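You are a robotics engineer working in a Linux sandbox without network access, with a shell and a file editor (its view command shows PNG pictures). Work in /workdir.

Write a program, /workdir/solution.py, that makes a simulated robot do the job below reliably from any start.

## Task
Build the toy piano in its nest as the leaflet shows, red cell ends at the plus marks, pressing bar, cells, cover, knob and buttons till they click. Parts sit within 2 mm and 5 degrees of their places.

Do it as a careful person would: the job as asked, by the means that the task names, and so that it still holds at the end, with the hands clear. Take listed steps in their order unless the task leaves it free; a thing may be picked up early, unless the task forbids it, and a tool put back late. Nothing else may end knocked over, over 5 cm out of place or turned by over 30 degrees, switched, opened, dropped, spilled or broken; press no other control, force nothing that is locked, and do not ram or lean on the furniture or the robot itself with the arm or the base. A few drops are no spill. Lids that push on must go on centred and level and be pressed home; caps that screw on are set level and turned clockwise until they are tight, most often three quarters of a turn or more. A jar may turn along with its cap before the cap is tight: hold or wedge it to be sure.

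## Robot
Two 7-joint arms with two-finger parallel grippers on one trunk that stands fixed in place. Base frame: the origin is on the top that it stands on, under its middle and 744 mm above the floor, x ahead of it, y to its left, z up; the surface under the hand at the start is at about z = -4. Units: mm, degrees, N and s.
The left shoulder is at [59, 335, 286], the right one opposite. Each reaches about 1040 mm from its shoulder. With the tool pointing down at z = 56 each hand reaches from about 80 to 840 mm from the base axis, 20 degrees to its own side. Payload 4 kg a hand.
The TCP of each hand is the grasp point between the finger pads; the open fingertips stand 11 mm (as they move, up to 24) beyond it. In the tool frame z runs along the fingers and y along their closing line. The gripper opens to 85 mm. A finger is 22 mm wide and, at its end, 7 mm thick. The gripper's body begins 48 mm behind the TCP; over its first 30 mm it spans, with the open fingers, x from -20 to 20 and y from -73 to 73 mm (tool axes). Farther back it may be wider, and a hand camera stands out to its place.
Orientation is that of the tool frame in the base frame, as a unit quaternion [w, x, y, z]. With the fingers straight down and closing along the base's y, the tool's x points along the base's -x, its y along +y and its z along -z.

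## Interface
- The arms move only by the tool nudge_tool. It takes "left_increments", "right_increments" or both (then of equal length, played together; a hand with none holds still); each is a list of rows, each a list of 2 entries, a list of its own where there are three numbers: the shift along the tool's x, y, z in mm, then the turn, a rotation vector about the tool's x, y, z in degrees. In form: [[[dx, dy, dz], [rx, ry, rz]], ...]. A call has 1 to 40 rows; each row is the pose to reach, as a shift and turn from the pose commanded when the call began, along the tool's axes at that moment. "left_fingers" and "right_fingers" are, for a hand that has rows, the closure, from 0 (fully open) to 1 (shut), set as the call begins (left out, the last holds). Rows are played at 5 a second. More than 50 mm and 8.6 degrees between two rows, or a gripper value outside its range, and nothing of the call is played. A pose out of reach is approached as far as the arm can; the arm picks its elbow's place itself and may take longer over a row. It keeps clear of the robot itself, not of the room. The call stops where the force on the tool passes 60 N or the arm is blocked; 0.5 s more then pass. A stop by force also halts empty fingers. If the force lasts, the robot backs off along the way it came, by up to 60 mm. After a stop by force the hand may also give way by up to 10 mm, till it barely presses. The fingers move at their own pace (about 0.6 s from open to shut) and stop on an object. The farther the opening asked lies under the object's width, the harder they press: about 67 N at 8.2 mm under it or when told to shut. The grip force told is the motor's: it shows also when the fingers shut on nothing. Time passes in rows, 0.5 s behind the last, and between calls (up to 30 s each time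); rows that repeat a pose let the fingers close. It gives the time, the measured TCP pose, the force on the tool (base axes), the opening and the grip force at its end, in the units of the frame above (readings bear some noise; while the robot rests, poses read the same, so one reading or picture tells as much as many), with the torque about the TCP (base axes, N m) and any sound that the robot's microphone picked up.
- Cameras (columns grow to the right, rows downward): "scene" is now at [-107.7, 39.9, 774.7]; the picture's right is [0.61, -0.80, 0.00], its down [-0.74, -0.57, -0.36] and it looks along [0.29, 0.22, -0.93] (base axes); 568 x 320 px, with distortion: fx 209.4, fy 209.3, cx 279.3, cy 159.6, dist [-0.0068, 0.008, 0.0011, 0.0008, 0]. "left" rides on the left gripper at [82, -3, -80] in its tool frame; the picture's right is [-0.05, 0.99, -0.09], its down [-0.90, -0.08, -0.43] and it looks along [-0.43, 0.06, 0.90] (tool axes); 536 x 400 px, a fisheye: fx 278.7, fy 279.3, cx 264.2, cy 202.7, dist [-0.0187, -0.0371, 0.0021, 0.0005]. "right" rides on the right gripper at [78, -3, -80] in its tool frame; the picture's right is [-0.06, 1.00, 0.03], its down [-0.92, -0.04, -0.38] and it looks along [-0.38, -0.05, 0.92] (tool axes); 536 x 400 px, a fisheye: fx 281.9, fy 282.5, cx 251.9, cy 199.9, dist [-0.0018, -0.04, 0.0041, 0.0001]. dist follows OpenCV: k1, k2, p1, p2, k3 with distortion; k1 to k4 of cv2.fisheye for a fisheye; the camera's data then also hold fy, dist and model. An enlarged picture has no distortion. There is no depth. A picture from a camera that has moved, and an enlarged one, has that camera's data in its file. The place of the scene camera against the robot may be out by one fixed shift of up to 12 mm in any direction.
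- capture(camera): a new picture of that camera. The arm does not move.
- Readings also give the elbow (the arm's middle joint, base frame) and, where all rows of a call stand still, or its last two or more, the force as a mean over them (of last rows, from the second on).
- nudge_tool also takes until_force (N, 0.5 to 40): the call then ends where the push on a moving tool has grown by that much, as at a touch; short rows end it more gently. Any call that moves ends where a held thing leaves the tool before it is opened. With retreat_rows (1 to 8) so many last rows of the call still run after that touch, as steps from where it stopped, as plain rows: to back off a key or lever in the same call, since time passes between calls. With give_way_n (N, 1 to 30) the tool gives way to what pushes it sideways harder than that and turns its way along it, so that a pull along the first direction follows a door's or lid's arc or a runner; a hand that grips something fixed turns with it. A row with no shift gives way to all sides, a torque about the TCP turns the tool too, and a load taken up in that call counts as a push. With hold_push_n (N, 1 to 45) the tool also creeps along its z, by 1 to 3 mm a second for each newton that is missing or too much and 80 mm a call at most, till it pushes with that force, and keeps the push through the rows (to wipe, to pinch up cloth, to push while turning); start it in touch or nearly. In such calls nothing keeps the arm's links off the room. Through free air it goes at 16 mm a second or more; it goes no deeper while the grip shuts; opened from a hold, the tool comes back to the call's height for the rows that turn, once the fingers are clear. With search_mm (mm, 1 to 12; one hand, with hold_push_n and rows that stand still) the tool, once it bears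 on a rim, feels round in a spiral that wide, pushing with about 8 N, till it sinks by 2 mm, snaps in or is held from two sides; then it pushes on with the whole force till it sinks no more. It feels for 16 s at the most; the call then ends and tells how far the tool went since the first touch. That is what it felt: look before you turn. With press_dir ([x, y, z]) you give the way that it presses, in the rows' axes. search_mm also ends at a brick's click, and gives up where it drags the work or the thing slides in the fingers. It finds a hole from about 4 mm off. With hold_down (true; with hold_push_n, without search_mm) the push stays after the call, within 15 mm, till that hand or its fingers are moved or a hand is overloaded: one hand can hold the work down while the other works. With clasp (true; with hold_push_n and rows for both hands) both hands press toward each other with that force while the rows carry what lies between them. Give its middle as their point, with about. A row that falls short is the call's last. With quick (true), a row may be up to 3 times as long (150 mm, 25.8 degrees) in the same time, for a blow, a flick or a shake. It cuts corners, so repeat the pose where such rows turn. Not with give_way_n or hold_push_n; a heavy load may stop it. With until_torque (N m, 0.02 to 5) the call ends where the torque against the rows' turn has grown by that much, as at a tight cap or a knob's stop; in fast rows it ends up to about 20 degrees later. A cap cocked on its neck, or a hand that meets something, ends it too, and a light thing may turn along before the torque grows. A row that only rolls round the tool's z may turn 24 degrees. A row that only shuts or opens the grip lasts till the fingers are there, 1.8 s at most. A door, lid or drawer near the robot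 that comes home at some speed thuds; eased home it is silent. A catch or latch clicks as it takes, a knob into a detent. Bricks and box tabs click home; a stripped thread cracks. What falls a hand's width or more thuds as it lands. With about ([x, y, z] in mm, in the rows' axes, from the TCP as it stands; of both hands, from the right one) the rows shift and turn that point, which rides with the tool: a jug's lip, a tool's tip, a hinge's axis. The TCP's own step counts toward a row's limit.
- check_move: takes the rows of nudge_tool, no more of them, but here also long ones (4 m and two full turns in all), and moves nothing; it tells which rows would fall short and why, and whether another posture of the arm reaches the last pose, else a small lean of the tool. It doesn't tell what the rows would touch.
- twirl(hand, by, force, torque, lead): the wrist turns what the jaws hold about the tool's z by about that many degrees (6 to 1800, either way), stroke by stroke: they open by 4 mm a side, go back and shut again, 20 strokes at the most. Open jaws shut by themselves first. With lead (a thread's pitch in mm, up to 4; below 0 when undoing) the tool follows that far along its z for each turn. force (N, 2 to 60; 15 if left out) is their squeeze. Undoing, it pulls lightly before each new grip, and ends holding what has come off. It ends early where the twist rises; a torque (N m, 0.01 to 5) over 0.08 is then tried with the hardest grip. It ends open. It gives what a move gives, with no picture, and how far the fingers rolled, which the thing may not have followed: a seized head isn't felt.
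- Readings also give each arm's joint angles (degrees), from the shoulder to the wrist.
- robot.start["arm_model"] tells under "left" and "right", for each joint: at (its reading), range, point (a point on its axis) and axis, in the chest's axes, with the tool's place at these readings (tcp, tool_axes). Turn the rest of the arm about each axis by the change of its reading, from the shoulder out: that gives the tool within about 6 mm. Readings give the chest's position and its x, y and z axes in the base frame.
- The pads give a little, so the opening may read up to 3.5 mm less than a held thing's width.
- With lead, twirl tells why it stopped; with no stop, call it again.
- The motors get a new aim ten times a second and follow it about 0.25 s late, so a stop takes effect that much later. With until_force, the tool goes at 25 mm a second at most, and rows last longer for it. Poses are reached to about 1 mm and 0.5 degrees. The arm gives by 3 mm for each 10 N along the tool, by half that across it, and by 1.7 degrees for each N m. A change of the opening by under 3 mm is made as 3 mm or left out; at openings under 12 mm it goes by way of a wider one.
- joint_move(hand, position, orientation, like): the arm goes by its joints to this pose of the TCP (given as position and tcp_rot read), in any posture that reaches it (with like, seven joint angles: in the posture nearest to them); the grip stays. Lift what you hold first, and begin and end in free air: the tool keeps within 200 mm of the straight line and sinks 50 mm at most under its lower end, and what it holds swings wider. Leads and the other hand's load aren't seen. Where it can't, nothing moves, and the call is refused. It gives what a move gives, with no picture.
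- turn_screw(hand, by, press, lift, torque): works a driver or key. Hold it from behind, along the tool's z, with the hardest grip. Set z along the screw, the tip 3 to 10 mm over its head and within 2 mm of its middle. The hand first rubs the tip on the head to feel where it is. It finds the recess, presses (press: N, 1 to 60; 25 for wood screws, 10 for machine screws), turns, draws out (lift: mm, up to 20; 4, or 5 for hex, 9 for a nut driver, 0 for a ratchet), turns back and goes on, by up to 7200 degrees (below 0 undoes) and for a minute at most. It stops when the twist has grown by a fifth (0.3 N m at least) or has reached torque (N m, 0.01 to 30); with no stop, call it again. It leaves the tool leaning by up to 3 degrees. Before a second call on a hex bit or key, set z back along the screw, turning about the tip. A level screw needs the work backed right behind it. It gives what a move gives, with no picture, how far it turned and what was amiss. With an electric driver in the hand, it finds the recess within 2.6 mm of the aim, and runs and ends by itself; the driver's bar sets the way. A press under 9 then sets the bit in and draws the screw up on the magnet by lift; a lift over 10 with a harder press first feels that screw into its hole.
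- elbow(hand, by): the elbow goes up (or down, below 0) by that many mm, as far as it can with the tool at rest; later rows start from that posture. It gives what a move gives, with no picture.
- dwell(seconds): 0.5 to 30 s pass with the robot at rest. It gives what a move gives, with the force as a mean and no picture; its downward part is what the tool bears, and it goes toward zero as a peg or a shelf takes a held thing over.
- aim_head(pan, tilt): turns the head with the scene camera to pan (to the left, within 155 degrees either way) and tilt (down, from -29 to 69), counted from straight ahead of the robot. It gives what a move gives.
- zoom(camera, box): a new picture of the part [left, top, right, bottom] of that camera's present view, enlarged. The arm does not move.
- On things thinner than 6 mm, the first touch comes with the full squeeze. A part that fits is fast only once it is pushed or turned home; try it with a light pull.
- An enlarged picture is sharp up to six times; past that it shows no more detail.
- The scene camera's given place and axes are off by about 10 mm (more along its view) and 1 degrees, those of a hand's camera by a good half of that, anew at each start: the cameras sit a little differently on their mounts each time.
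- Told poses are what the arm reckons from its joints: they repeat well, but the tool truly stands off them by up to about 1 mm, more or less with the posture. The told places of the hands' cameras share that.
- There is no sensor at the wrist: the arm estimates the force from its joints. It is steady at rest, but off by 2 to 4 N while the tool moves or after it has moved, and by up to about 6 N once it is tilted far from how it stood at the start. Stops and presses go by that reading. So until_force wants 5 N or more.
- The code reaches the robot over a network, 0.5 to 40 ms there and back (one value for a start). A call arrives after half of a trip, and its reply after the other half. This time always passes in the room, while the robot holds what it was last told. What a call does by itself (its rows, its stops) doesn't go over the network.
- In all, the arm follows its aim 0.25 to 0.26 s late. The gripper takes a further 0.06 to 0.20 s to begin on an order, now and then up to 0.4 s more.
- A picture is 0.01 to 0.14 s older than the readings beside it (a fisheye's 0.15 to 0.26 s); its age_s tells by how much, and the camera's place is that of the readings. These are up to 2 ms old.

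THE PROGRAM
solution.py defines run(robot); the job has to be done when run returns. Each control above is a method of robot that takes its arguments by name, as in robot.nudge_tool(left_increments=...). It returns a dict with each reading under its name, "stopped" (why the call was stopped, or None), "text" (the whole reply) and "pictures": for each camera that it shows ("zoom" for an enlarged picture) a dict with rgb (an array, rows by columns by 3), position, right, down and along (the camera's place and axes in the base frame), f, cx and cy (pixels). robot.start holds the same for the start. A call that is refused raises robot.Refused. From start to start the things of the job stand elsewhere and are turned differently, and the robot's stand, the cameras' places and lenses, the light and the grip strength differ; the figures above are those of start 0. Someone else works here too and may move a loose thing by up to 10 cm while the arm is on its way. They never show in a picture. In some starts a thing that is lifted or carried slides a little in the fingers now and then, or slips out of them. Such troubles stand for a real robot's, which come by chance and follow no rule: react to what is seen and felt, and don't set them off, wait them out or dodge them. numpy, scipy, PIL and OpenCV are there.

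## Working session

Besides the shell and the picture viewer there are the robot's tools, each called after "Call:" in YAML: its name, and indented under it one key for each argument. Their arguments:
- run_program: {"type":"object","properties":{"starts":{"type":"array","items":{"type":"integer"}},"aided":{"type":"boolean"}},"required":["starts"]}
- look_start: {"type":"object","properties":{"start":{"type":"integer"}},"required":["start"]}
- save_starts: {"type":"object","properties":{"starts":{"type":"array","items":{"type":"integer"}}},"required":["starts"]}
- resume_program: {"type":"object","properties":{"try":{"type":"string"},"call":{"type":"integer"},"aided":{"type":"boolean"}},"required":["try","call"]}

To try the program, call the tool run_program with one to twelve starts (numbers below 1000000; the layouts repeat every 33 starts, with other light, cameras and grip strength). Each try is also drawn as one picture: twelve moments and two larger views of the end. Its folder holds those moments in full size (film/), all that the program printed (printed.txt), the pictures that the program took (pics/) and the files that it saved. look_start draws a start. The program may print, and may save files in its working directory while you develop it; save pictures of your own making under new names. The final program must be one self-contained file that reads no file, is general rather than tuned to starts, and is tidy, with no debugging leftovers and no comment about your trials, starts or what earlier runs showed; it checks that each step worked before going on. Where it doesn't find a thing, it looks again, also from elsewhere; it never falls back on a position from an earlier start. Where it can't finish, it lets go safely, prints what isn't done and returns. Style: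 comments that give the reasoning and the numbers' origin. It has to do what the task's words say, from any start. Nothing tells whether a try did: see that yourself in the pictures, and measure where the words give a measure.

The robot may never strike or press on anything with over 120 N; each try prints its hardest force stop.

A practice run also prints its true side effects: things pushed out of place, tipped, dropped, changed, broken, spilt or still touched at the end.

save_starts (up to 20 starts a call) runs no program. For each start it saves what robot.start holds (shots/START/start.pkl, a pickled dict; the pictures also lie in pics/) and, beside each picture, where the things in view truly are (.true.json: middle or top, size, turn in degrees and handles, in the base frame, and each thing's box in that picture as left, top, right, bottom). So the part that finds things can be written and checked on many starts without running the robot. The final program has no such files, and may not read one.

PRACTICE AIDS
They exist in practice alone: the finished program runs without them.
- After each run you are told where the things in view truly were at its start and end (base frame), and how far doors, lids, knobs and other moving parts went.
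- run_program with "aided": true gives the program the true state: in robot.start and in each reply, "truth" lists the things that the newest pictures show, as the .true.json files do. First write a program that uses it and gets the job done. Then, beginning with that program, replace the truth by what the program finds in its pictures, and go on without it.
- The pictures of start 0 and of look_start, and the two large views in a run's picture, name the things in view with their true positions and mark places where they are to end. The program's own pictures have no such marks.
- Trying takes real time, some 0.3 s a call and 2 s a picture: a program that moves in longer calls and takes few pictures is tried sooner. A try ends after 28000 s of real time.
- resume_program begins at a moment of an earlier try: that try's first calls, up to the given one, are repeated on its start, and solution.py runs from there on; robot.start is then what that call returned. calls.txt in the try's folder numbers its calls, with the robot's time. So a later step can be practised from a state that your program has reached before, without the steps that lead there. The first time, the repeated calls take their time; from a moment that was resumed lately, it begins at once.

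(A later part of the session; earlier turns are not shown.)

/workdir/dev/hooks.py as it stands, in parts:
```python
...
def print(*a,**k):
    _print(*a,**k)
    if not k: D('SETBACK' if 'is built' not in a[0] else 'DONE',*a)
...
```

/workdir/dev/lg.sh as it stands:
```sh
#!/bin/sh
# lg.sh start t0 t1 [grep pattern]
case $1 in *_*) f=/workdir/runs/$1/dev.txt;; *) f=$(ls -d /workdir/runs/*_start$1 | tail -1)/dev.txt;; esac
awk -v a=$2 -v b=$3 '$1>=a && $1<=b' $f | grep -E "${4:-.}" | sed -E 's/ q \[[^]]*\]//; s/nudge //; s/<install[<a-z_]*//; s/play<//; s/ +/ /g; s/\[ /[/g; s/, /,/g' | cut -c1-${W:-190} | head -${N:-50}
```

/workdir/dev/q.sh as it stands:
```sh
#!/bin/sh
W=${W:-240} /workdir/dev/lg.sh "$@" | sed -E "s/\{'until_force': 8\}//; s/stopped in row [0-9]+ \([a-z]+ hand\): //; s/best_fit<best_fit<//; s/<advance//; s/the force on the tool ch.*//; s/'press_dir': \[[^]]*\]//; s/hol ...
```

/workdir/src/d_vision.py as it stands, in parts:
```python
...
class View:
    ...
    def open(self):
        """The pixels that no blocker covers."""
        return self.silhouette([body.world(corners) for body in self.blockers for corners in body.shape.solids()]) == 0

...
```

Call:
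run_program:
  starts: [17,18,20,23,26,28,38,40,49]
  aided: true

```text
start 17: the program ran to its end; ended at 1138 s after 641 calls; force stops 0; side effects: none; picture: runs/024_start17/film.png
truly, at the start (base frame, mm): contact board middle [436.0, -183.0, 9.0], turned 96.0 degrees; dome strip middle [487.0, -171.0, 10.0], turned -81.0 degrees; red piano key middle [380.0, 159.0, 5.0], turned -84.0 degrees; orange piano key middle [216.0, 179.0, 5.0], turned 12.0 degrees; yellow piano key middle [559.0, 137.0, 1.0], turned -162.0 degrees; green piano key middle [421.0, 58.0, 5.0], turned -171.0 degrees; teal piano key middle [344.0, 237.0, 5.0], turned -77.0 degrees; blue piano key middle [294.0, 309.0, 1.0], turned 116.0 degrees; purple piano key middle [232.0, 18.0, 5.0], turned 99.0 degrees; pink piano key middle [238.0, 72.0, 5.0], turned 91.0 degrees; large speaker middle [684.0, -473.0, 1.0], turned -34.0 degrees; key bar middle [536.0, -172.0, 12.0], turned -89.0 degrees; dry cell middle [484.0, -350.0, 8.0], turned -100.0 degrees; dry cell middle [489.0, -471.0, 8.0], turned -92.0 degrees; dry cell middle [469.0, -542.0, 8.0], turned 98.0 degrees; piano cover middle [284.0, -498.0, 18.0], turned -80.0 degrees
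truly, at the end (base frame, mm): contact board middle [250.0, -192.0, 8.0], turned -81.0 degrees; dome strip middle [250.0, -193.0, 15.0], turned 99.0 degrees; red piano key middle [262.0, -89.0, 26.0], turned -81.0 degrees; orange piano key middle [266.0, -118.0, 26.0], turned -81.0 degrees; yellow piano key middle [271.0, -146.0, 26.0], turned -81.0 degrees; green piano key middle [276.0, -174.0, 26.0], turned -81.0 degrees; teal piano key middle [280.0, -202.0, 26.0], turned -81.0 degrees; blue piano key middle [284.0, -230.0, 26.0], turned -81.0 degrees; purple piano key middle [289.0, -259.0, 26.0], turned -80.0 degrees; pink piano key middle [294.0, -287.0, 26.0], turned -80.0 degrees; large speaker middle [345.0, -78.0, 12.0], turned -69.0 degrees; key bar middle [322.0, -181.0, 36.0], turned -81.0 degrees; dry cell middle [376.0, -246.0, 17.0], turned -81.0 degrees; dry cell middle [358.0, -138.0, 17.0], turned -81.0 degrees; dry cell middle [367.0, -192.0, 18.0], turned -81.0 degrees; piano cover middle [342.0, -177.0, 45.0], turned -81.0 degrees
cell 2: the fingers met something beside it
The piano is built.

start 18: the program ran to its end; ended at 1809 s after 881 calls; force stops 0; side effects: none; picture: runs/024_start18/film.png
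truly, at the start (base frame, mm): contact board middle [502.0, 357.0, 9.0], turned 77.0 degrees; dome strip middle [551.0, 344.0, 10.0], turned -104.0 degrees; red piano key middle [742.0, 579.0, 2.0], turned 164.0 degrees; orange piano key middle [158.0, 423.0, 2.0], turned -43.0 degrees; yellow piano key middle [357.0, 692.0, 6.0], turned 168.0 degrees; green piano key middle [529.0, 586.0, 6.0], turned 90.0 degrees; teal piano key middle [510.0, 674.0, 6.0], turned -129.0 degrees; blue piano key middle [254.0, 705.0, 2.0], turned 144.0 degrees; purple piano key middle [544.0, 755.0, 6.0], turned 101.0 degrees; pink piano key middle [422.0, 776.0, 6.0], turned 102.0 degrees; large speaker middle [539.0, 83.0, 1.0], turned 57.0 degrees; key bar middle [592.0, 315.0, 12.0], turned 72.0 degrees; dry cell middle [360.0, 107.0, 11.0], turned 76.0 degrees; dry cell middle [372.0, 62.0, 8.0], turned -10.0 degrees; dry cell middle [321.0, -52.0, 11.0], turned 76.0 degrees; piano cover middle [187.0, 100.0, 17.0], turned 59.0 degrees
truly, at the end (base frame, mm): contact board middle [319.0, 402.0, 8.0], turned -104.0 degrees; dome strip middle [319.0, 402.0, 13.0], turned 76.0 degrees; red piano key middle [366.0, 484.0, 24.0], turned -104.0 degrees; orange piano key middle [360.0, 459.0, 24.0], turned -104.0 degrees; yellow piano key middle [353.0, 434.0, 24.0], turned -104.0 degrees; green piano key middle [347.0, 409.0, 24.0], turned -105.0 degrees; teal piano key middle [341.0, 383.0, 24.0], turned -104.0 degrees; blue piano key middle [335.0, 358.0, 24.0], turned -104.0 degrees; purple piano key middle [329.0, 333.0, 24.0], turned -104.0 degrees; pink piano key middle [322.0, 308.0, 24.0], turned -104.0 degrees; large speaker middle [539.0, 83.0, 1.0], turned 57.0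 degrees; key bar middle [399.0, 393.0, 19.0], turned 77.0 degrees; dry cell middle [360.0, 107.0, 11.0], turned 76.0 degrees; dry cell middle [372.0, 62.0, 8.0], turned -10.0 degrees; dry cell middle [321.0, -52.0, 11.0], turned 76.0 degrees; piano cover middle [187.0, 100.0, 17.0], turned 59.0 degrees
key bar: it does not click
key bar: the fingers met something beside it
key bar: the fingers closed to 0.0 mm with 76 N on a part 7.5 mm wide
key bar: the fingers met something beside it
key bar: the fingers met something beside it
key bar: the fingers met something beside it
key bar: it is not where it was thought to be
key bar: the fingers met something beside it
key bar: the fingers met something beside it
key bar: the fingers met something beside it
key bar: it is not where it was thought to be
key bar: it is not where it was thought to be
key bar: it is not where it was thought to be
key bar: it is not where it was thought to be
key bar: it is not where it was thought to be
key bar: it is not where it was thought to be
Stopped, as the key bar could not be fitted. Not fitted: key bar, speaker, cell 1, cell 2, cell 3, cover, purple knob, red button, yellow button, green button.

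start 20: the program ran to its end; ended at 848 s after 299 calls; force stops 0; side effects: none; picture: runs/024_start20/film.png
truly, at the start (base frame, mm): contact board middle [536.0, 343.0, 12.0], turned 74.0 degrees; dome strip middle [581.0, 335.0, 14.0], turned -103.0 degrees; red piano key middle [478.0, 746.0, 9.0], turned 18.0 degrees; orange piano key middle [606.0, 656.0, 9.0], turned -89.0 degrees; yellow piano key middle [541.0, 554.0, 9.0], turned 59.0 degrees; green piano key middle [413.0, 633.0, 9.0], turned 115.0 degrees; teal piano key middle [564.0, 826.0, 5.0], turned -103.0 degrees; blue piano key middle [267.0, 713.0, 5.0], turned 10.0 degrees; purple piano key middle [724.0, 592.0, 5.0], turned 85.0 degrees; pink piano key middle [421.0, 576.0, 9.0], turned 78.0 degrees; large speaker middle [605.0, 31.0, 5.0], turned 39.0 degrees; key bar middle [627.0, 333.0, 16.0], turned -102.0 degrees; dry cell middle [353.0, 128.0, 6.0], turned 78.0 degrees; dry cell middle [418.0, 44.0, 16.0], turned 77.0 degrees; dry cell middle [333.0, -116.0, 5.0], turned -39.0 degrees; piano cover middle [235.0, 75.0, 23.0], turned -92.0 degrees
truly, at the end (base frame, mm): contact board middle [386.0, 381.0, 10.0], turned 77.0 degrees; dome strip middle [581.0, 335.0, 14.0], turned -103.0 degrees; red piano key middle [478.0, 746.0, 9.0], turned 18.0 degrees; orange piano key middle [606.0, 656.0, 9.0], turned -89.0 degrees; yellow piano key middle [541.0, 554.0, 9.0], turned 59.0 degrees; green piano key middle [413.0, 633.0, 9.0], turned 115.0 degrees; teal piano key middle [564.0, 826.0, 5.0], turned -103.0 degrees; blue piano key middle [267.0, 713.0, 5.0], turned 10.0 degrees; purple piano key middle [724.0, 592.0, 5.0], turned 85.0 degrees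; pink piano key middle [421.0, 576.0, 9.0], turned 78.0 degrees; large speaker middle [605.0, 31.0, 5.0], turned 39.0 degrees; key bar middle [627.0, 333.0, 16.0], turned -102.0 degrees; dry cell middle [353.0, 128.0, 6.0], turned 78.0 degrees; dry cell middle [418.0, 44.0, 16.0], turned 77.0 degrees; dry cell middle [333.0, -116.0, 5.0], turned -39.0 degrees; piano cover middle [235.0, 75.0, 23.0], turned -92.0 degrees
contact board: it slipped out of the fingers
contact board: the fingers met something beside it
contact board: the fingers met something beside it
contact board: the fingers met something beside it
contact board: the fingers met something beside it
contact board: the fingers met something beside it
contact board: the fingers met something beside it
contact board: the fingers met something beside it
contact board: the fingers met something beside it
contact board: the fingers met something beside it
contact board: the fingers met something beside it
contact board: the fingers met something beside it
contact board: the fingers met something beside it
contact board: the fingers met something beside it
contact board: the fingers met something beside it
contact board: the fingers met something beside it
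Stopped, as the contact board could not be fitted. Not fitted: contact board, dome strip, red key, orange key, yellow key, green key, teal key, blue key, purple key, pink key, key bar, speaker, cell 1, cell 2, cell 3, cover, purple knob, red button, yellow button, green button.

start 23: the program ran to its end; ended at 1096 s after 634 calls; force stops 0; side effects: none; picture: runs/024_start23/film.png
truly, at the start (base frame, mm): contact board middle [406.0, 284.0, 12.0], turned -94.0 degrees; dome strip middle [461.0, 289.0, 14.0], turned -86.0 degrees; red piano key middle [164.0, 602.0, 8.0], turned 81.0 degrees; orange piano key middle [128.0, 197.0, 4.0], turned -153.0 degrees; yellow piano key middle [308.0, 667.0, 8.0], turned -86.0 degrees; green piano key middle [324.0, 546.0, 8.0], turned -31.0 degrees; teal piano key middle [163.0, 491.0, 8.0], turned -96.0 degrees; blue piano key middle [143.0, 684.0, 8.0], turned -101.0 degrees; purple piano key middle [306.0, 617.0, 8.0], turned 96.0 degrees; pink piano key middle [437.0, 579.0, 4.0], turned 19.0 degrees; large speaker middle [535.0, 13.0, 4.0], turned 68.0 degrees; key bar middle [509.0, 274.0, 15.0], turned 100.0 degrees; dry cell middle [381.0, 114.0, 4.0], turned 178.0 degrees; dry cell middle [411.0, -60.0, 11.0], turned -135.0 degrees; dry cell middle [313.0, -71.0, 5.0], turned -122.0 degrees; piano cover middle [165.0, -75.0, 21.0], turned -77.0 degrees
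truly, at the end (base frame, mm): contact board middle [219.0, 272.0, 11.0], turned -86.0 degrees; dome strip middle [219.0, 273.0, 17.0], turned -86.0 degrees; red piano key middle [240.0, 373.0, 28.0], turned -86.0 degrees; orange piano key middle [242.0, 345.0, 28.0], turned -86.0 degrees; yellow piano key middle [244.0, 317.0, 28.0], turned -86.0 degrees; green piano key middle [246.0, 289.0, 28.0], turned -86.0 degrees; teal piano key middle [248.0, 260.0, 28.0], turned -86.0 degrees; blue piano key middle [250.0, 233.0, 28.0], turned -86.0 degrees; purple piano key middle [252.0, 204.0, 28.0], turned -86.0 degrees; pink piano key middle [254.0, 176.0, 28.0], turned -86.0 degrees; large speaker middle [324.0, 377.0, 15.0], turned -62.0 degrees; key bar middle [291.0, 278.0, 38.0], turned 94.0 degrees; dry cell middle [337.0, 208.0, 19.0], turned -86.0 degrees; dry cell middle [330.0, 317.0, 19.0], turned -86.0 degrees; piano cover middle [311.0, 279.0, 47.0], turned -86.0 degrees; volume knob middle [326.0, 185.0, 55.0], turned -110.0 degrees
yellow key: it slipped out of the fingers
purple knob: it does not lie as it was seen
purple knob: it is not where it was thought to be
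The piano is built.

start 26: the program ran to its end; ended at 984 s after 600 calls; force stops 0; side effects: none; picture: runs/024_start26/film.png
truly, at the start (base frame, mm): contact board middle [476.0, 310.0, 4.0], turned 90.0 degrees; dome strip middle [527.0, 300.0, 6.0], turned -97.0 degrees; red piano key middle [614.0, 589.0, -2.0], turned 179.0 degrees; orange piano key middle [286.0, 704.0, 1.0], turned -121.0 degrees; yellow piano key middle [405.0, 700.0, 1.0], turned -75.0 degrees; green piano key middle [204.0, 616.0, 1.0], turned -91.0 degrees; teal piano key middle [318.0, 548.0, 1.0], turned -108.0 degrees; blue piano key middle [240.0, 674.0, 1.0], turned 70.0 degrees; purple piano key middle [289.0, 789.0, 1.0], turned -95.0 degrees; pink piano key middle [340.0, 631.0, 1.0], turned 105.0 degrees; large speaker middle [589.0, -97.0, -3.0], turned 15.0 degrees; key bar middle [564.0, 299.0, 8.0], turned 79.0 degrees; dry cell middle [355.0, 109.0, -2.0], turned 44.0 degrees; dry cell middle [348.0, 26.0, -2.0], turned 54.0 degrees; dry cell middle [408.0, -48.0, 4.0], turned 177.0 degrees; piano cover middle [175.0, 40.0, 14.0], turned -97.0 degrees
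truly, at the end (base frame, mm): contact board middle [286.0, 328.0, 4.0], turned 84.0 degrees; dome strip middle [286.0, 327.0, 10.0], turned -97.0 degrees; red piano key middle [325.0, 421.0, 21.0], turned -96.0 degrees; orange piano key middle [322.0, 393.0, 21.0], turned -97.0 degrees; yellow piano key middle [318.0, 366.0, 21.0], turned -97.0 degrees; green piano key middle [316.0, 338.0, 21.0], turned -96.0 degrees; teal piano key middle [312.0, 310.0, 21.0], turned -96.0 degrees; blue piano key middle [309.0, 282.0, 21.0], turned -97.0 degrees; purple piano key middle [306.0, 254.0, 21.0], turned -97.0 degrees; pink piano key middle [302.0, 227.0, 21.0], turned -96.0 degrees; large speaker middle [407.0, 410.0, 8.0], turned -3.0 degrees; key bar middle [358.0, 319.0, 31.0], turned 83.0 degrees; dry cell middle [390.0, 243.0, 13.0], turned -96.0 degrees; dry cell middle [396.0, 296.0, 13.0], turned -96.0 degrees; dry cell middle [403.0, 350.0, 13.0], turned -97.0 degrees; piano cover middle [378.0, 317.0, 40.0], turned -97.0 degrees
red key: it does not lie as it was seen
The piano is built.

start 28: the program ran to its end; ended at 974 s after 586 calls; force stops 0; side effects: none; picture: runs/024_start28/film.png
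truly, at the start (base frame, mm): contact board middle [446.0, -112.0, 11.0], turned -80.0 degrees; dome strip middle [492.0, -102.0, 12.0], turned -75.0 degrees; red piano key middle [246.0, 327.0, 4.0], turned 92.0 degrees; orange piano key middle [242.0, 91.0, 8.0], turned 102.0 degrees; yellow piano key middle [367.0, 144.0, 8.0], turned -93.0 degrees; green piano key middle [346.0, 234.0, 8.0], turned -51.0 degrees; teal piano key middle [373.0, 71.0, 8.0], turned 106.0 degrees; blue piano key middle [237.0, 44.0, 8.0], turned 105.0 degrees; purple piano key middle [210.0, 142.0, 8.0], turned 84.0 degrees; pink piano key middle [511.0, 189.0, 4.0], turned -100.0 degrees; large speaker middle [605.0, -439.0, 9.0], turned -104.0 degrees; key bar middle [527.0, -88.0, 14.0], turned 105.0 degrees; dry cell middle [487.0, -356.0, 10.0], turned -21.0 degrees; dry cell middle [482.0, -470.0, 14.0], turned -76.0 degrees; dry cell middle [418.0, -603.0, 4.0], turned 50.0 degrees; piano cover middle [284.0, -491.0, 21.0], turned -156.0 degrees
truly, at the end (base frame, mm): contact board middle [264.0, -177.0, 11.0], turned 104.0 degrees; dome strip middle [265.0, -177.0, 17.0], turned 104.0 degrees; red piano key middle [267.0, -73.0, 28.0], turned -75.0 degrees; orange piano key middle [273.0, -100.0, 28.0], turned -76.0 degrees; yellow piano key middle [281.0, -128.0, 28.0], turned -75.0 degrees; green piano key middle [288.0, -156.0, 28.0], turned -75.0 degrees; teal piano key middle [295.0, -184.0, 28.0], turned -75.0 degrees; blue piano key middle [302.0, -212.0, 28.0], turned -75.0 degrees; purple piano key middle [310.0, -239.0, 28.0], turned -75.0 degrees; pink piano key middle [317.0, -267.0, 28.0], turned -75.0 degrees; large speaker middle [350.0, -54.0,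 14.0], turned -152.0 degrees; key bar middle [335.0, -159.0, 38.0], turned -76.0 degrees; dry cell middle [381.0, -166.0, 19.0], turned -76.0 degrees; dry cell middle [367.0, -113.0, 19.0], turned -76.0 degrees; dry cell middle [394.0, -220.0, 19.0], turned -76.0 degrees; piano cover middle [355.0, -154.0, 48.0], turned -75.0 degrees
purple knob: it slipped out of the fingers
The piano is built.

start 38: the program ran to its end; ended at 937 s after 573 calls; force stops 0; side effects: none; picture: runs/024_start38/film.png
truly, at the start (base frame, mm): contact board middle [510.0, 309.0, 13.0], turned 74.0 degrees; dome strip middle [560.0, 297.0, 14.0], turned -105.0 degrees; red piano key middle [569.0, 519.0, 10.0], turned -132.0 degrees; orange piano key middle [188.0, 508.0, 6.0], turned 152.0 degrees; yellow piano key middle [720.0, 536.0, 6.0], turned -155.0 degrees; green piano key middle [552.0, 795.0, 6.0], turned 70.0 degrees; teal piano key middle [408.0, 576.0, 10.0], turned 179.0 degrees; blue piano key middle [568.0, 627.0, 10.0], turned 64.0 degrees; purple piano key middle [467.0, 726.0, 10.0], turned 146.0 degrees; pink piano key middle [622.0, 682.0, 10.0], turned -122.0 degrees; large speaker middle [259.0, -29.0, 5.0], turned 126.0 degrees; key bar middle [611.0, 300.0, 16.0], turned 75.0 degrees; dry cell middle [429.0, 122.0, 11.0], turned -88.0 degrees; dry cell middle [316.0, 101.0, 6.0], turned 78.0 degrees; dry cell middle [365.0, -35.0, 12.0], turned 93.0 degrees; piano cover middle [173.0, 90.0, 21.0], turned -102.0 degrees
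truly, at the end (base frame, mm): contact board middle [337.0, 360.0, 12.0], turned -104.0 degrees; dome strip middle [337.0, 359.0, 17.0], turned 76.0 degrees; red piano key middle [386.0, 443.0, 28.0], turned -104.0 degrees; orange piano key middle [379.0, 417.0, 28.0], turned -105.0 degrees; yellow piano key middle [373.0, 392.0, 28.0], turned -104.0 degrees; green piano key middle [366.0, 366.0, 28.0], turned -104.0 degrees; teal piano key middle [359.0, 340.0, 28.0], turned -104.0 degrees; blue piano key middle [353.0, 314.0, 28.0], turned -104.0 degrees; purple piano key middle [346.0, 288.0, 28.0], turned -104.0 degrees; pink piano key middle [339.0, 263.0, 28.0], turned -105.0 degrees; large speaker middle [462.0, 422.0, 15.0], turned 112.0 degrees; key bar middle [403.0, 342.0, 39.0], turned -104.0 degrees; dry cell middle [450.0, 366.0, 20.0], turned -104.0 degrees; dry cell middle [424.0, 266.0, 20.0], turned -104.0 degrees; dry cell middle [437.0, 316.0, 20.0], turned -104.0 degrees; piano cover middle [422.0, 338.0, 46.0], turned -104.0 degrees
cell 2: it slipped out of the fingers
The piano is built.

start 40: the program ran to its end; ended at 1007 s after 617 calls; force stops 0; side effects: none; picture: runs/024_start40/film.png
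truly, at the start (base frame, mm): contact board middle [489.0, 164.0, 5.0], turned 74.0 degrees; dome strip middle [532.0, 154.0, 6.0], turned -103.0 degrees; red piano key middle [560.0, 387.0, 2.0], turned -74.0 degrees; orange piano key middle [580.0, 491.0, 2.0], turned 74.0 degrees; yellow piano key middle [397.0, 471.0, 2.0], turned -105.0 degrees; green piano key middle [581.0, 438.0, 2.0], turned 80.0 degrees; teal piano key middle [428.0, 683.0, -2.0], turned -135.0 degrees; blue piano key middle [614.0, 681.0, -2.0], turned 80.0 degrees; purple piano key middle [719.0, 387.0, -2.0], turned -69.0 degrees; pink piano key middle [412.0, 549.0, 2.0], turned -114.0 degrees; large speaker middle [289.0, -256.0, -3.0], turned 168.0 degrees; key bar middle [571.0, 153.0, 8.0], turned 71.0 degrees; dry cell middle [401.0, -51.0, 7.0], turned -100.0 degrees; dry cell middle [387.0, -133.0, 7.0], turned -100.0 degrees; dry cell middle [372.0, -215.0, 7.0], turned -100.0 degrees; piano cover middle [171.0, -116.0, 13.0], turned -105.0 degrees
truly, at the end (base frame, mm): contact board middle [300.0, 208.0, 4.0], turned 77.0 degrees; dome strip middle [299.0, 208.0, 9.0], turned -103.0 degrees; red piano key middle [346.0, 292.0, 20.0], turned -103.0 degrees; orange piano key middle [340.0, 266.0, 20.0], turned -103.0 degrees; yellow piano key middle [334.0, 240.0, 20.0], turned -103.0 degrees; green piano key middle [328.0, 215.0, 20.0], turned -103.0 degrees; teal piano key middle [322.0, 189.0, 20.0], turned -103.0 degrees; blue piano key middle [316.0, 163.0, 20.0], turned -103.0 degrees; purple piano key middle [310.0, 137.0, 20.0], turned -103.0 degrees; pink piano key middle [303.0, 112.0, 20.0], turned -103.0 degrees; key bar middle [366.0, 192.0, 30.0],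 turned 77.0 degrees; dry cell middle [411.0, 217.0, 12.0], turned -103.0 degrees; dry cell middle [399.0, 167.0, 12.0], turned -103.0 degrees; piano cover middle [384.0, 188.0, 38.0], turned -103.0 degrees; volume knob middle [371.0, 100.0, 45.0], turned -40.0 degrees; red tune button middle [362.0, 232.0, 45.0], turned 66.0 degrees
key bar: it does not click
The piano is built.

start 49: the program ran to its end; ended at 1768 s after 929 calls; force stops 0; side effects: none; picture: runs/024_start49/film.png
truly, at the start (base frame, mm): contact board middle [336.0, 426.0, 9.0], turned -85.0 degrees; dome strip middle [381.0, 431.0, 10.0], turned -79.0 degrees; red piano key middle [124.0, 644.0, 5.0], turned -62.0 degrees; orange piano key middle [191.0, 797.0, 5.0], turned 56.0 degrees; yellow piano key middle [427.0, 805.0, 1.0], turned 6.0 degrees; green piano key middle [237.0, 715.0, 5.0], turned 122.0 degrees; teal piano key middle [55.0, 808.0, 5.0], turned -89.0 degrees; blue piano key middle [175.0, 905.0, 5.0], turned -55.0 degrees; purple piano key middle [115.0, 693.0, 5.0], turned -71.0 degrees; pink piano key middle [66.0, 733.0, 5.0], turned 119.0 degrees; large speaker middle [445.0, 10.0, 5.0], turned 54.0 degrees; key bar middle [426.0, 440.0, 12.0], turned -79.0 degrees; dry cell middle [252.0, 228.0, 2.0], turned 82.0 degrees; dry cell middle [274.0, 110.0, 2.0], turned -73.0 degrees; dry cell middle [395.0, 48.0, 11.0], turned -73.0 degrees; piano cover middle [139.0, 81.0, 17.0], turned -74.0 degrees
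truly, at the end (base frame, mm): contact board middle [153.0, 383.0, 8.0], turned -77.0 degrees; dome strip middle [153.0, 382.0, 13.0], turned -77.0 degrees; red piano key middle [158.0, 479.0, 24.0], turned -77.0 degrees; orange piano key middle [164.0, 453.0, 24.0], turned -77.0 degrees; yellow piano key middle [170.0, 427.0, 24.0], turned -76.0 degrees; green piano key middle [176.0, 401.0, 24.0], turned -76.0 degrees; teal piano key middle [181.0, 375.0, 24.0], turned -77.0 degrees; blue piano key middle [187.0, 349.0, 24.0], turned -76.0 degrees; purple piano key middle [193.0, 323.0, 24.0], turned -77.0 degrees; pink piano key middle [199.0, 297.0, 24.0], turned -77.0 degrees; large speaker middle [235.0, 495.0, 11.0], turned 179.0 degrees; key bar middle [220.0, 398.0, 34.0], turned -77.0 degrees; dry cell middle [262.0, 390.0, 16.0], turned -77.0 degrees; dry cell middle [273.0, 340.0, 16.0], turned -77.0 degrees; dry cell middle [250.0, 440.0, 16.0], turned -77.0 degrees; piano cover middle [238.0, 402.0, 42.0], turned -77.0 degrees
blue key: the fingers met something beside it
blue key: the fingers met something beside it
blue key: the fingers met something beside it
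blue key: the fingers met something beside it
blue key: the fingers met something beside it
blue key: the fingers closed to 28.0 mm with 60 N on a part 24.5 mm wide
pink key: it is not where it was thought to be
speaker: the fingers met something beside it
speaker: it does not lie as it was seen
red button: it does not click
green button: it does not click
The piano is built.
```

```bash
cd /workdir && grep -nE "TRY|PLAN|SETBACK|FALLEN" runs/024_start18/dev.txt | grep "key bar" | sed -E 's/ +/ /g' | cut -c1-190 | head -24; echo; grep -E "TRY|PLAN|SETBACK|FALLEN|PARTS" runs/024_start20/dev.txt | sed -E 's/ +/ /g; s/\[.contact.*button.\]//' | cut -c1-170 | head -24
```

```text
521: 553.0 TRY ck330 key bar 
528: 559.7 PLAN key bar [592.03 312.69 11.33] tilt 4 left Grip [28 0] 14 0 0 38 
583: 615.5 SETBACK key bar: it does not click
586: 618.3 TRY ck378 key bar astray
594: 631.2 FALLEN #263 key bar [135, 134, 133] sc 0.68 n 993 [400.27 393.76 17.01] up [ 0.07 1. -0.05] cpu 4 [([400.0, 393.0, 19.0], 90)]
596: 631.2 PLAN key bar [400.27 393.76 17.01] tilt 93 left Pinch [42 0 4] 8 -90 20 113 
605: 644.8 SETBACK key bar: the fingers met something beside it
608: 647.2 TRY ck392 key bar astray
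615: 655.5 FALLEN #271 key bar [139, 138, 137] sc 0.71 n 1115 [400.64 394.58 20.39] up [ 0.08 1. -0. ] cpu 3 [([400.0, 393.0, 19.0], 90)]
617: 655.5 PLAN key bar [400.64 394.58 20.39] tilt 90 left Pinch [14 0 4] 8 -90 20 98 
627: 670.2 SETBACK key bar: the fingers closed to 0.0 mm with 76 N on a part 7.5 mm wide
630: 672.8 TRY ck406 key bar astray
637: 681.1 FALLEN #279 key bar [143, 142, 141] sc 0.71 n 1105 [400.9 394.18 19. ] up [0.08 0.99 0.07] cpu 3 [([400.0, 393.0, 19.0], 90)]
639: 681.1 PLAN key bar [400.9 394.18 19. ] tilt 86 left Pinch [14 0 4] 8 90 0 124 
649: 699.4 SETBACK key bar: the fingers met something beside it
652: 701.8 TRY ck420 key bar astray
660: 712.8 FALLEN #287 key bar [147, 146, 145] sc 0.75 n 970 [399.56 394.01 10.78] up [ 0.07 1. -0. ] cpu 3 [([400.0, 393.0, 19.0], 90)]
662: 712.8 PLAN key bar [399.56 394.01 10.78] tilt 90 left Pinch [-14 0 4] 8 90 0 228 
671: 724.2 SETBACK key bar: the fingers met something beside it
674: 726.6 TRY ck434 key bar astray
683: 743.1 FALLEN #295 key bar [151, 150, 149] sc 0.93 n 897 [399.14 392.43 9.04] up [ 0.04 1. -0.01] cpu 3 [([399.0, 393.0, 19.0], 90)]
685: 743.1 PLAN key bar [399.14 392.43 9.04] tilt 91 left Pinch [-28 0 4] 8 90 0 282 
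695: 758.7 SETBACK key bar: the fingers met something beside it
698: 761.1 TRY ck450 key bar astray

 150.7 PARTS  [0.0, 0.0, 0.0] 1.0458489061854233 [415.48 373.48 8.77] -103.64517593235901
 150.7 TRY ck53 contact board 
 158.8 PLAN contact board [536.19 343.4 12.42] tilt 0 left Grip [14 0] 22 0 0 30 
 175.4 SETBACK contact board: it slipped out of the fingers
 177.8 TRY ck64 contact board astray
 188.0 FALLEN #42 contact board [22, 21, 20] sc 0.89 n 1306 [385.98 380.43 9.91] up [-0. -0.01 1. ] cpu 6 [([386.0, 381.0, 10.0], 0)]
 188.0 PLAN contact board [385.98 380.43 9.91] tilt 1 right Grip [14 0] 22 0 20 129 
 216.2 SETBACK contact board: the fingers met something beside it
 218.6 TRY ck79 contact board astray
 239.3 FALLEN #50 contact board [26, 25, 24] sc 0.90 n 1417 [385.74 381.13 10.25] up [-0. -0. 1.] cpu 5 [([385.0, 381.0, 10.0], 0)]
 239.3 PLAN contact board [385.74 381.13 10.25] tilt 0 left Grip [-14 0] 22 0 20 134 
 254.7 SETBACK contact board: the fingers met something beside it
 257.1 TRY ck93 contact board astray
 266.8 FALLEN #58 contact board [30, 29, 28] sc 0.91 n 1413 [385.49 381.24 10.31] up [ 0. -0.01 1. ] cpu 5 [([385.0, 381.0, 10.0], 0)]
 266.8 PLAN contact board [385.49 381.24 10.31] tilt 1 left Grip [42 0] 22 0 20 154 
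 282.2 SETBACK contact board: the fingers met something beside it
 284.7 TRY ck105 contact board astray
 294.6 FALLEN #66 contact board [34, 33, 32] sc 0.92 n 1427 [385.88 381.18 10.22] up [ 0. -0.01 1. ] cpu 5 [([386.0, 381.0, 10.0], 0)]
 294.6 PLAN contact board [385.88 381.18 10.22] tilt 1 right Grip [-42 0] 22 0 20 162 
 322.1 SETBACK contact board: the fingers met something beside it
 324.6 TRY ck120 contact board astray
 346.3 FALLEN #74 contact board [38, 37, 36] sc 0.91 n 1362 [385.61 381.21 9.99] up [ 0. -0.01 1. ] cpu 5 [([385.0, 381.0, 10.0], 0)]
 346.3 PLAN contact board [385.61 381.21 9.99] tilt 1 left Grip [14 0] 22 0 20 287 
 370.1 SETBACK contact board: the fingers met something beside it
```

```bash
cd /workdir && N=200 W=170 dev/q.sh 024_start18 566 618; cat dev/f.py
```

```text
 566.6 c335 l move<feel<take 7  p [583.5,286.6,53.3] F [1.4,-0.8,1.8] o 21.2 0.0 
 566.6 view 121 left take
 566.6 fit#238 take [120,121] sc 0.73 n 768 d [0.02 0.03 -0.08] [-0. 0. 0.] s 0.934
 566.6 fit#239 take [120,121] sc 0.76 n 768 d [0.79 0.01 -0.21] [-0.07 1.32 -0.02] s 0.934
 566.6 fit#240 take [121] sc 0.71 n 384 d [-0.05 0. 0.01] [-0. 0.05 -0.03] s 0.934
 568.2 c337 l move<feel<take 5  p [583.9,287.9,42.8] F [1.8,-0.6,0.8] o 21.2 0.1 
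 569.9 c338 l move<feel<take 6  p [583.7,287.9,31.7] F [3.2,-0.4,-0.1] o 21.2 0.0 
 571.4 c339 l grip<close_on<take 3 p [583.7,287.9,31.7] F [3.0,-0.2,0.1] o 13.3 58.9 
 576.1 c340 l fly<travel<insert 21 p [378.7,360.9,83.7] F [2.3,-0.3,-0.6] o 12.8 58.8 
 577.2 c341 l move<insert 3 p [378.8,360.9,81.4] F [1.5,0.0,-0.7] o 12.8 59.2 
 577.2 view 122 left look_over<measure<insert
 577.2 view 123 left look_over<measure<insert
 577.2 view 124 left measure<insert
 577.2 fit#244 measure [122,123,124] sc 0.93 n 429 d [1.23 0.2 1.03] [-0.02 -3.14 -0.26] s 0.934
 577.2 fit#245 measure<insert [122,123,124] sc 0.85 n 2656 d [-1.15 0.9 1.24] [0.2 0.19 -0.15] s 0.934
 579.7 c345 l move<feel<insert 7  p [379.6,362.1,64.2] F [1.2,1.1,-0.2] o 12.8 59.1 
 579.7 view 125 left look_over<measure<insert
 579.7 view 126 left look_over<measure<insert
 579.7 view 127 left measure<insert
 579.7 fit#249 measure [125,126,127] sc 0.89 n 472 d [2.41 0.12 -0. ] [-0.01 -0.15 -0.03] s 0.934
 579.7 fit#250 measure<insert [125,126,127] sc 0.86 n 2476 d [-0.85 0.82 1.56] [0.24 0.12 -0.14] s 0.934
 581.4 c349 l move<insert 3 p [379.8,364.1,62.4] F [1.2,0.3,-0.4] o 12.8 58.9 
 582.8 c350 l move<feel<insert 8  p [380.2,363.4,59.4] F [0.0,-2.0,0.2] o 12.8 58.9 STOP 
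 583.9 c351 l move<feel<insert 3  p [379.8,363.5,64.2] F [0.7,1.1,0.0] o 12.8 59.5 
 585.0 c352 l move<feel<insert 3  p [380.0,364.8,63.9] F [3.2,1.9,-1.5] o 12.8 58.5 
 585.0 view 128 left look_over<measure<insert
 585.0 view 129 left look_over<measure<insert
 585.0 view 130 left measure<insert
 585.0 fit#254 measure [128,129,130] sc 0.90 n 477 d [2.27 0.08 0.45] [-0. -0.08 -0.15] s 0.934
 585.0 fit#255 measure<insert [128,129,130] sc 0.85 n 2580 d [-0.92 0.89 1.74] [0.25 0.15 -0.17] s 0.934
 586.6 c356 l move<insert 3 p [380.4,366.3,61.9] F [0.3,-0.1,-1.1] o 12.8 58.4 
 588.6 c357 l move<feel<insert 8  p [381.5,366.8,55.4] F [0.8,0.2,-1.1] o 12.8 58.7 STOP 
 590.3 c358 l press<insert 6 {'': 20,} p [382.3,366.5,54.9] F [-1.3,2.6,21.3] o 12.8 58.8 
 592.0 c359 l press<insert 6 {'': 45,} p [382.4,366.5,54.7] F [-5.0,-0.5,44.8] o 12.8 59.3 
 593.1 c360 l move<ease<release 3 p [382.4,366.7,54.9] F [-0.6,-0.9,14.9] o 12.8 59.2 
 594.2 c361 l move<ease<release 3 p [382.4,366.6,54.9] F [0.0,0.6,9.7] o 12.8 58.9 
 596.2 c362 l grip<release<insert 3 p [382.3,366.7,55.0] F [0.8,0.3,0.0] o 16.8 0.0 
 597.5 c363 l release<insert 4 p [380.9,366.5,76.5] F [1.6,-0.5,-3.9] o 16.8 0.1 
 598.6 c364 l move<check_seat 3 p [381.6,367.3,83.3] F [0.9,-0.7,-2.3] o 16.8 0.0 
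 600.1 c365 l grip<check_seat 3 p [381.6,367.4,83.2] F [0.8,-0.7,-2.2] o 69.9 0.1 
 600.1 view 131 left look_over<check_seat
 600.1 view 132 left look_over<check_seat
 600.1 fit#258 check_seat [131,132] sc 0.52 n 2612 d [-1.05 0.52 0.52] [-0.06 -0.47 -0.15] s 0.934
 600.1 fit#259 check_seat [131,132] sc 0.76 n 410 d [1.88 1.95 2.46] [-0.79 -0.53 0.2 ] s 0.934
 603.1 c368 l fly<travel<press_home 7 p [387.5,385.2,75.3] F [0.6,-0.7,-0.9] o 0.0 68.8 
 604.2 c369 l move<feel<press_home 3  p [388.0,385.3,70.2] F [1.2,1.0,-0.2] o 0.0 69.1 
 606.3 c370 l move<feel<press_home 8  p [388.1,384.7,58.4] F [0.5,-0.9,0.3] o 0.0 69.2 
 608.0 c371 l press<press_home 6 {'': 30,} p [387.9,385.6,48.9] F [-3.4,-0.2,32.0] o 0.0 77.0 
 609.7 c372 l press<press_home 6 {'': 45,} p [387.9,385.6,48.8] F [-6.0,-0.2,44.6] o 0.0 76.4 
 611.6 c373 l move<press_home 7 p [388.0,385.7,48.8] F [-6.6,-0.6,49.8] o 0.0 76.9 
 612.7 c374 l move<ease<press_home 3 p [388.0,385.7,49.0] F [-0.9,0.1,19.8] o 0.0 76.4 
 613.8 c375 l move<ease<press_home 3 p [388.0,385.7,49.1] F [1.1,0.4,9.2] o 0.0 76.7 
 615.5 c376 l move<press_home 6 p [387.7,384.8,71.3] F [2.3,1.2,-0.6] o 0.0 69.3 
 615.5 SETBACK key bar: it does not click
 617.0 c377 l grip<release<let_go 3 p [387.7,384.8,71.2] F [2.2,1.2,-0.7] o 12.8 0.0 
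# f.py run cols scale item... ; item = fN (fit, all views) | fN.k (k-th view) | vN (view)
exec(open('/workdir/dev/lib.py').read())
s=sys.argv[1]; L=LazyLog(int(s) if s.isdigit() else s); ims=[]; sc=float(sys.argv[3])
for it in sys.argv[4:]:
    if it[0]=='v': ims.append(draw(L.view(int(it[1:])),[],sc,text=it))
    else:
        n,*k=map(int,it[1:].split('.')); _,a,r,who=L[n]
        for i,v in enumerate(a['views']):
            if not k or i in k: ims.append(draw(v,[r],sc,a['others'],text=f'{it} v{v.n} {r.score:.2f}'))
mont('a',ims,int(sys.argv[2]))
```

```bash
cd /workdir && python dev/f.py 024_start18 3 0.62 f240 f244.0 f244.1 f249.0 f249.1 f254.1 && python -c "
from PIL import Image; print(Image.open('v/a.png').size)"
```

```text
(996, 664)
```

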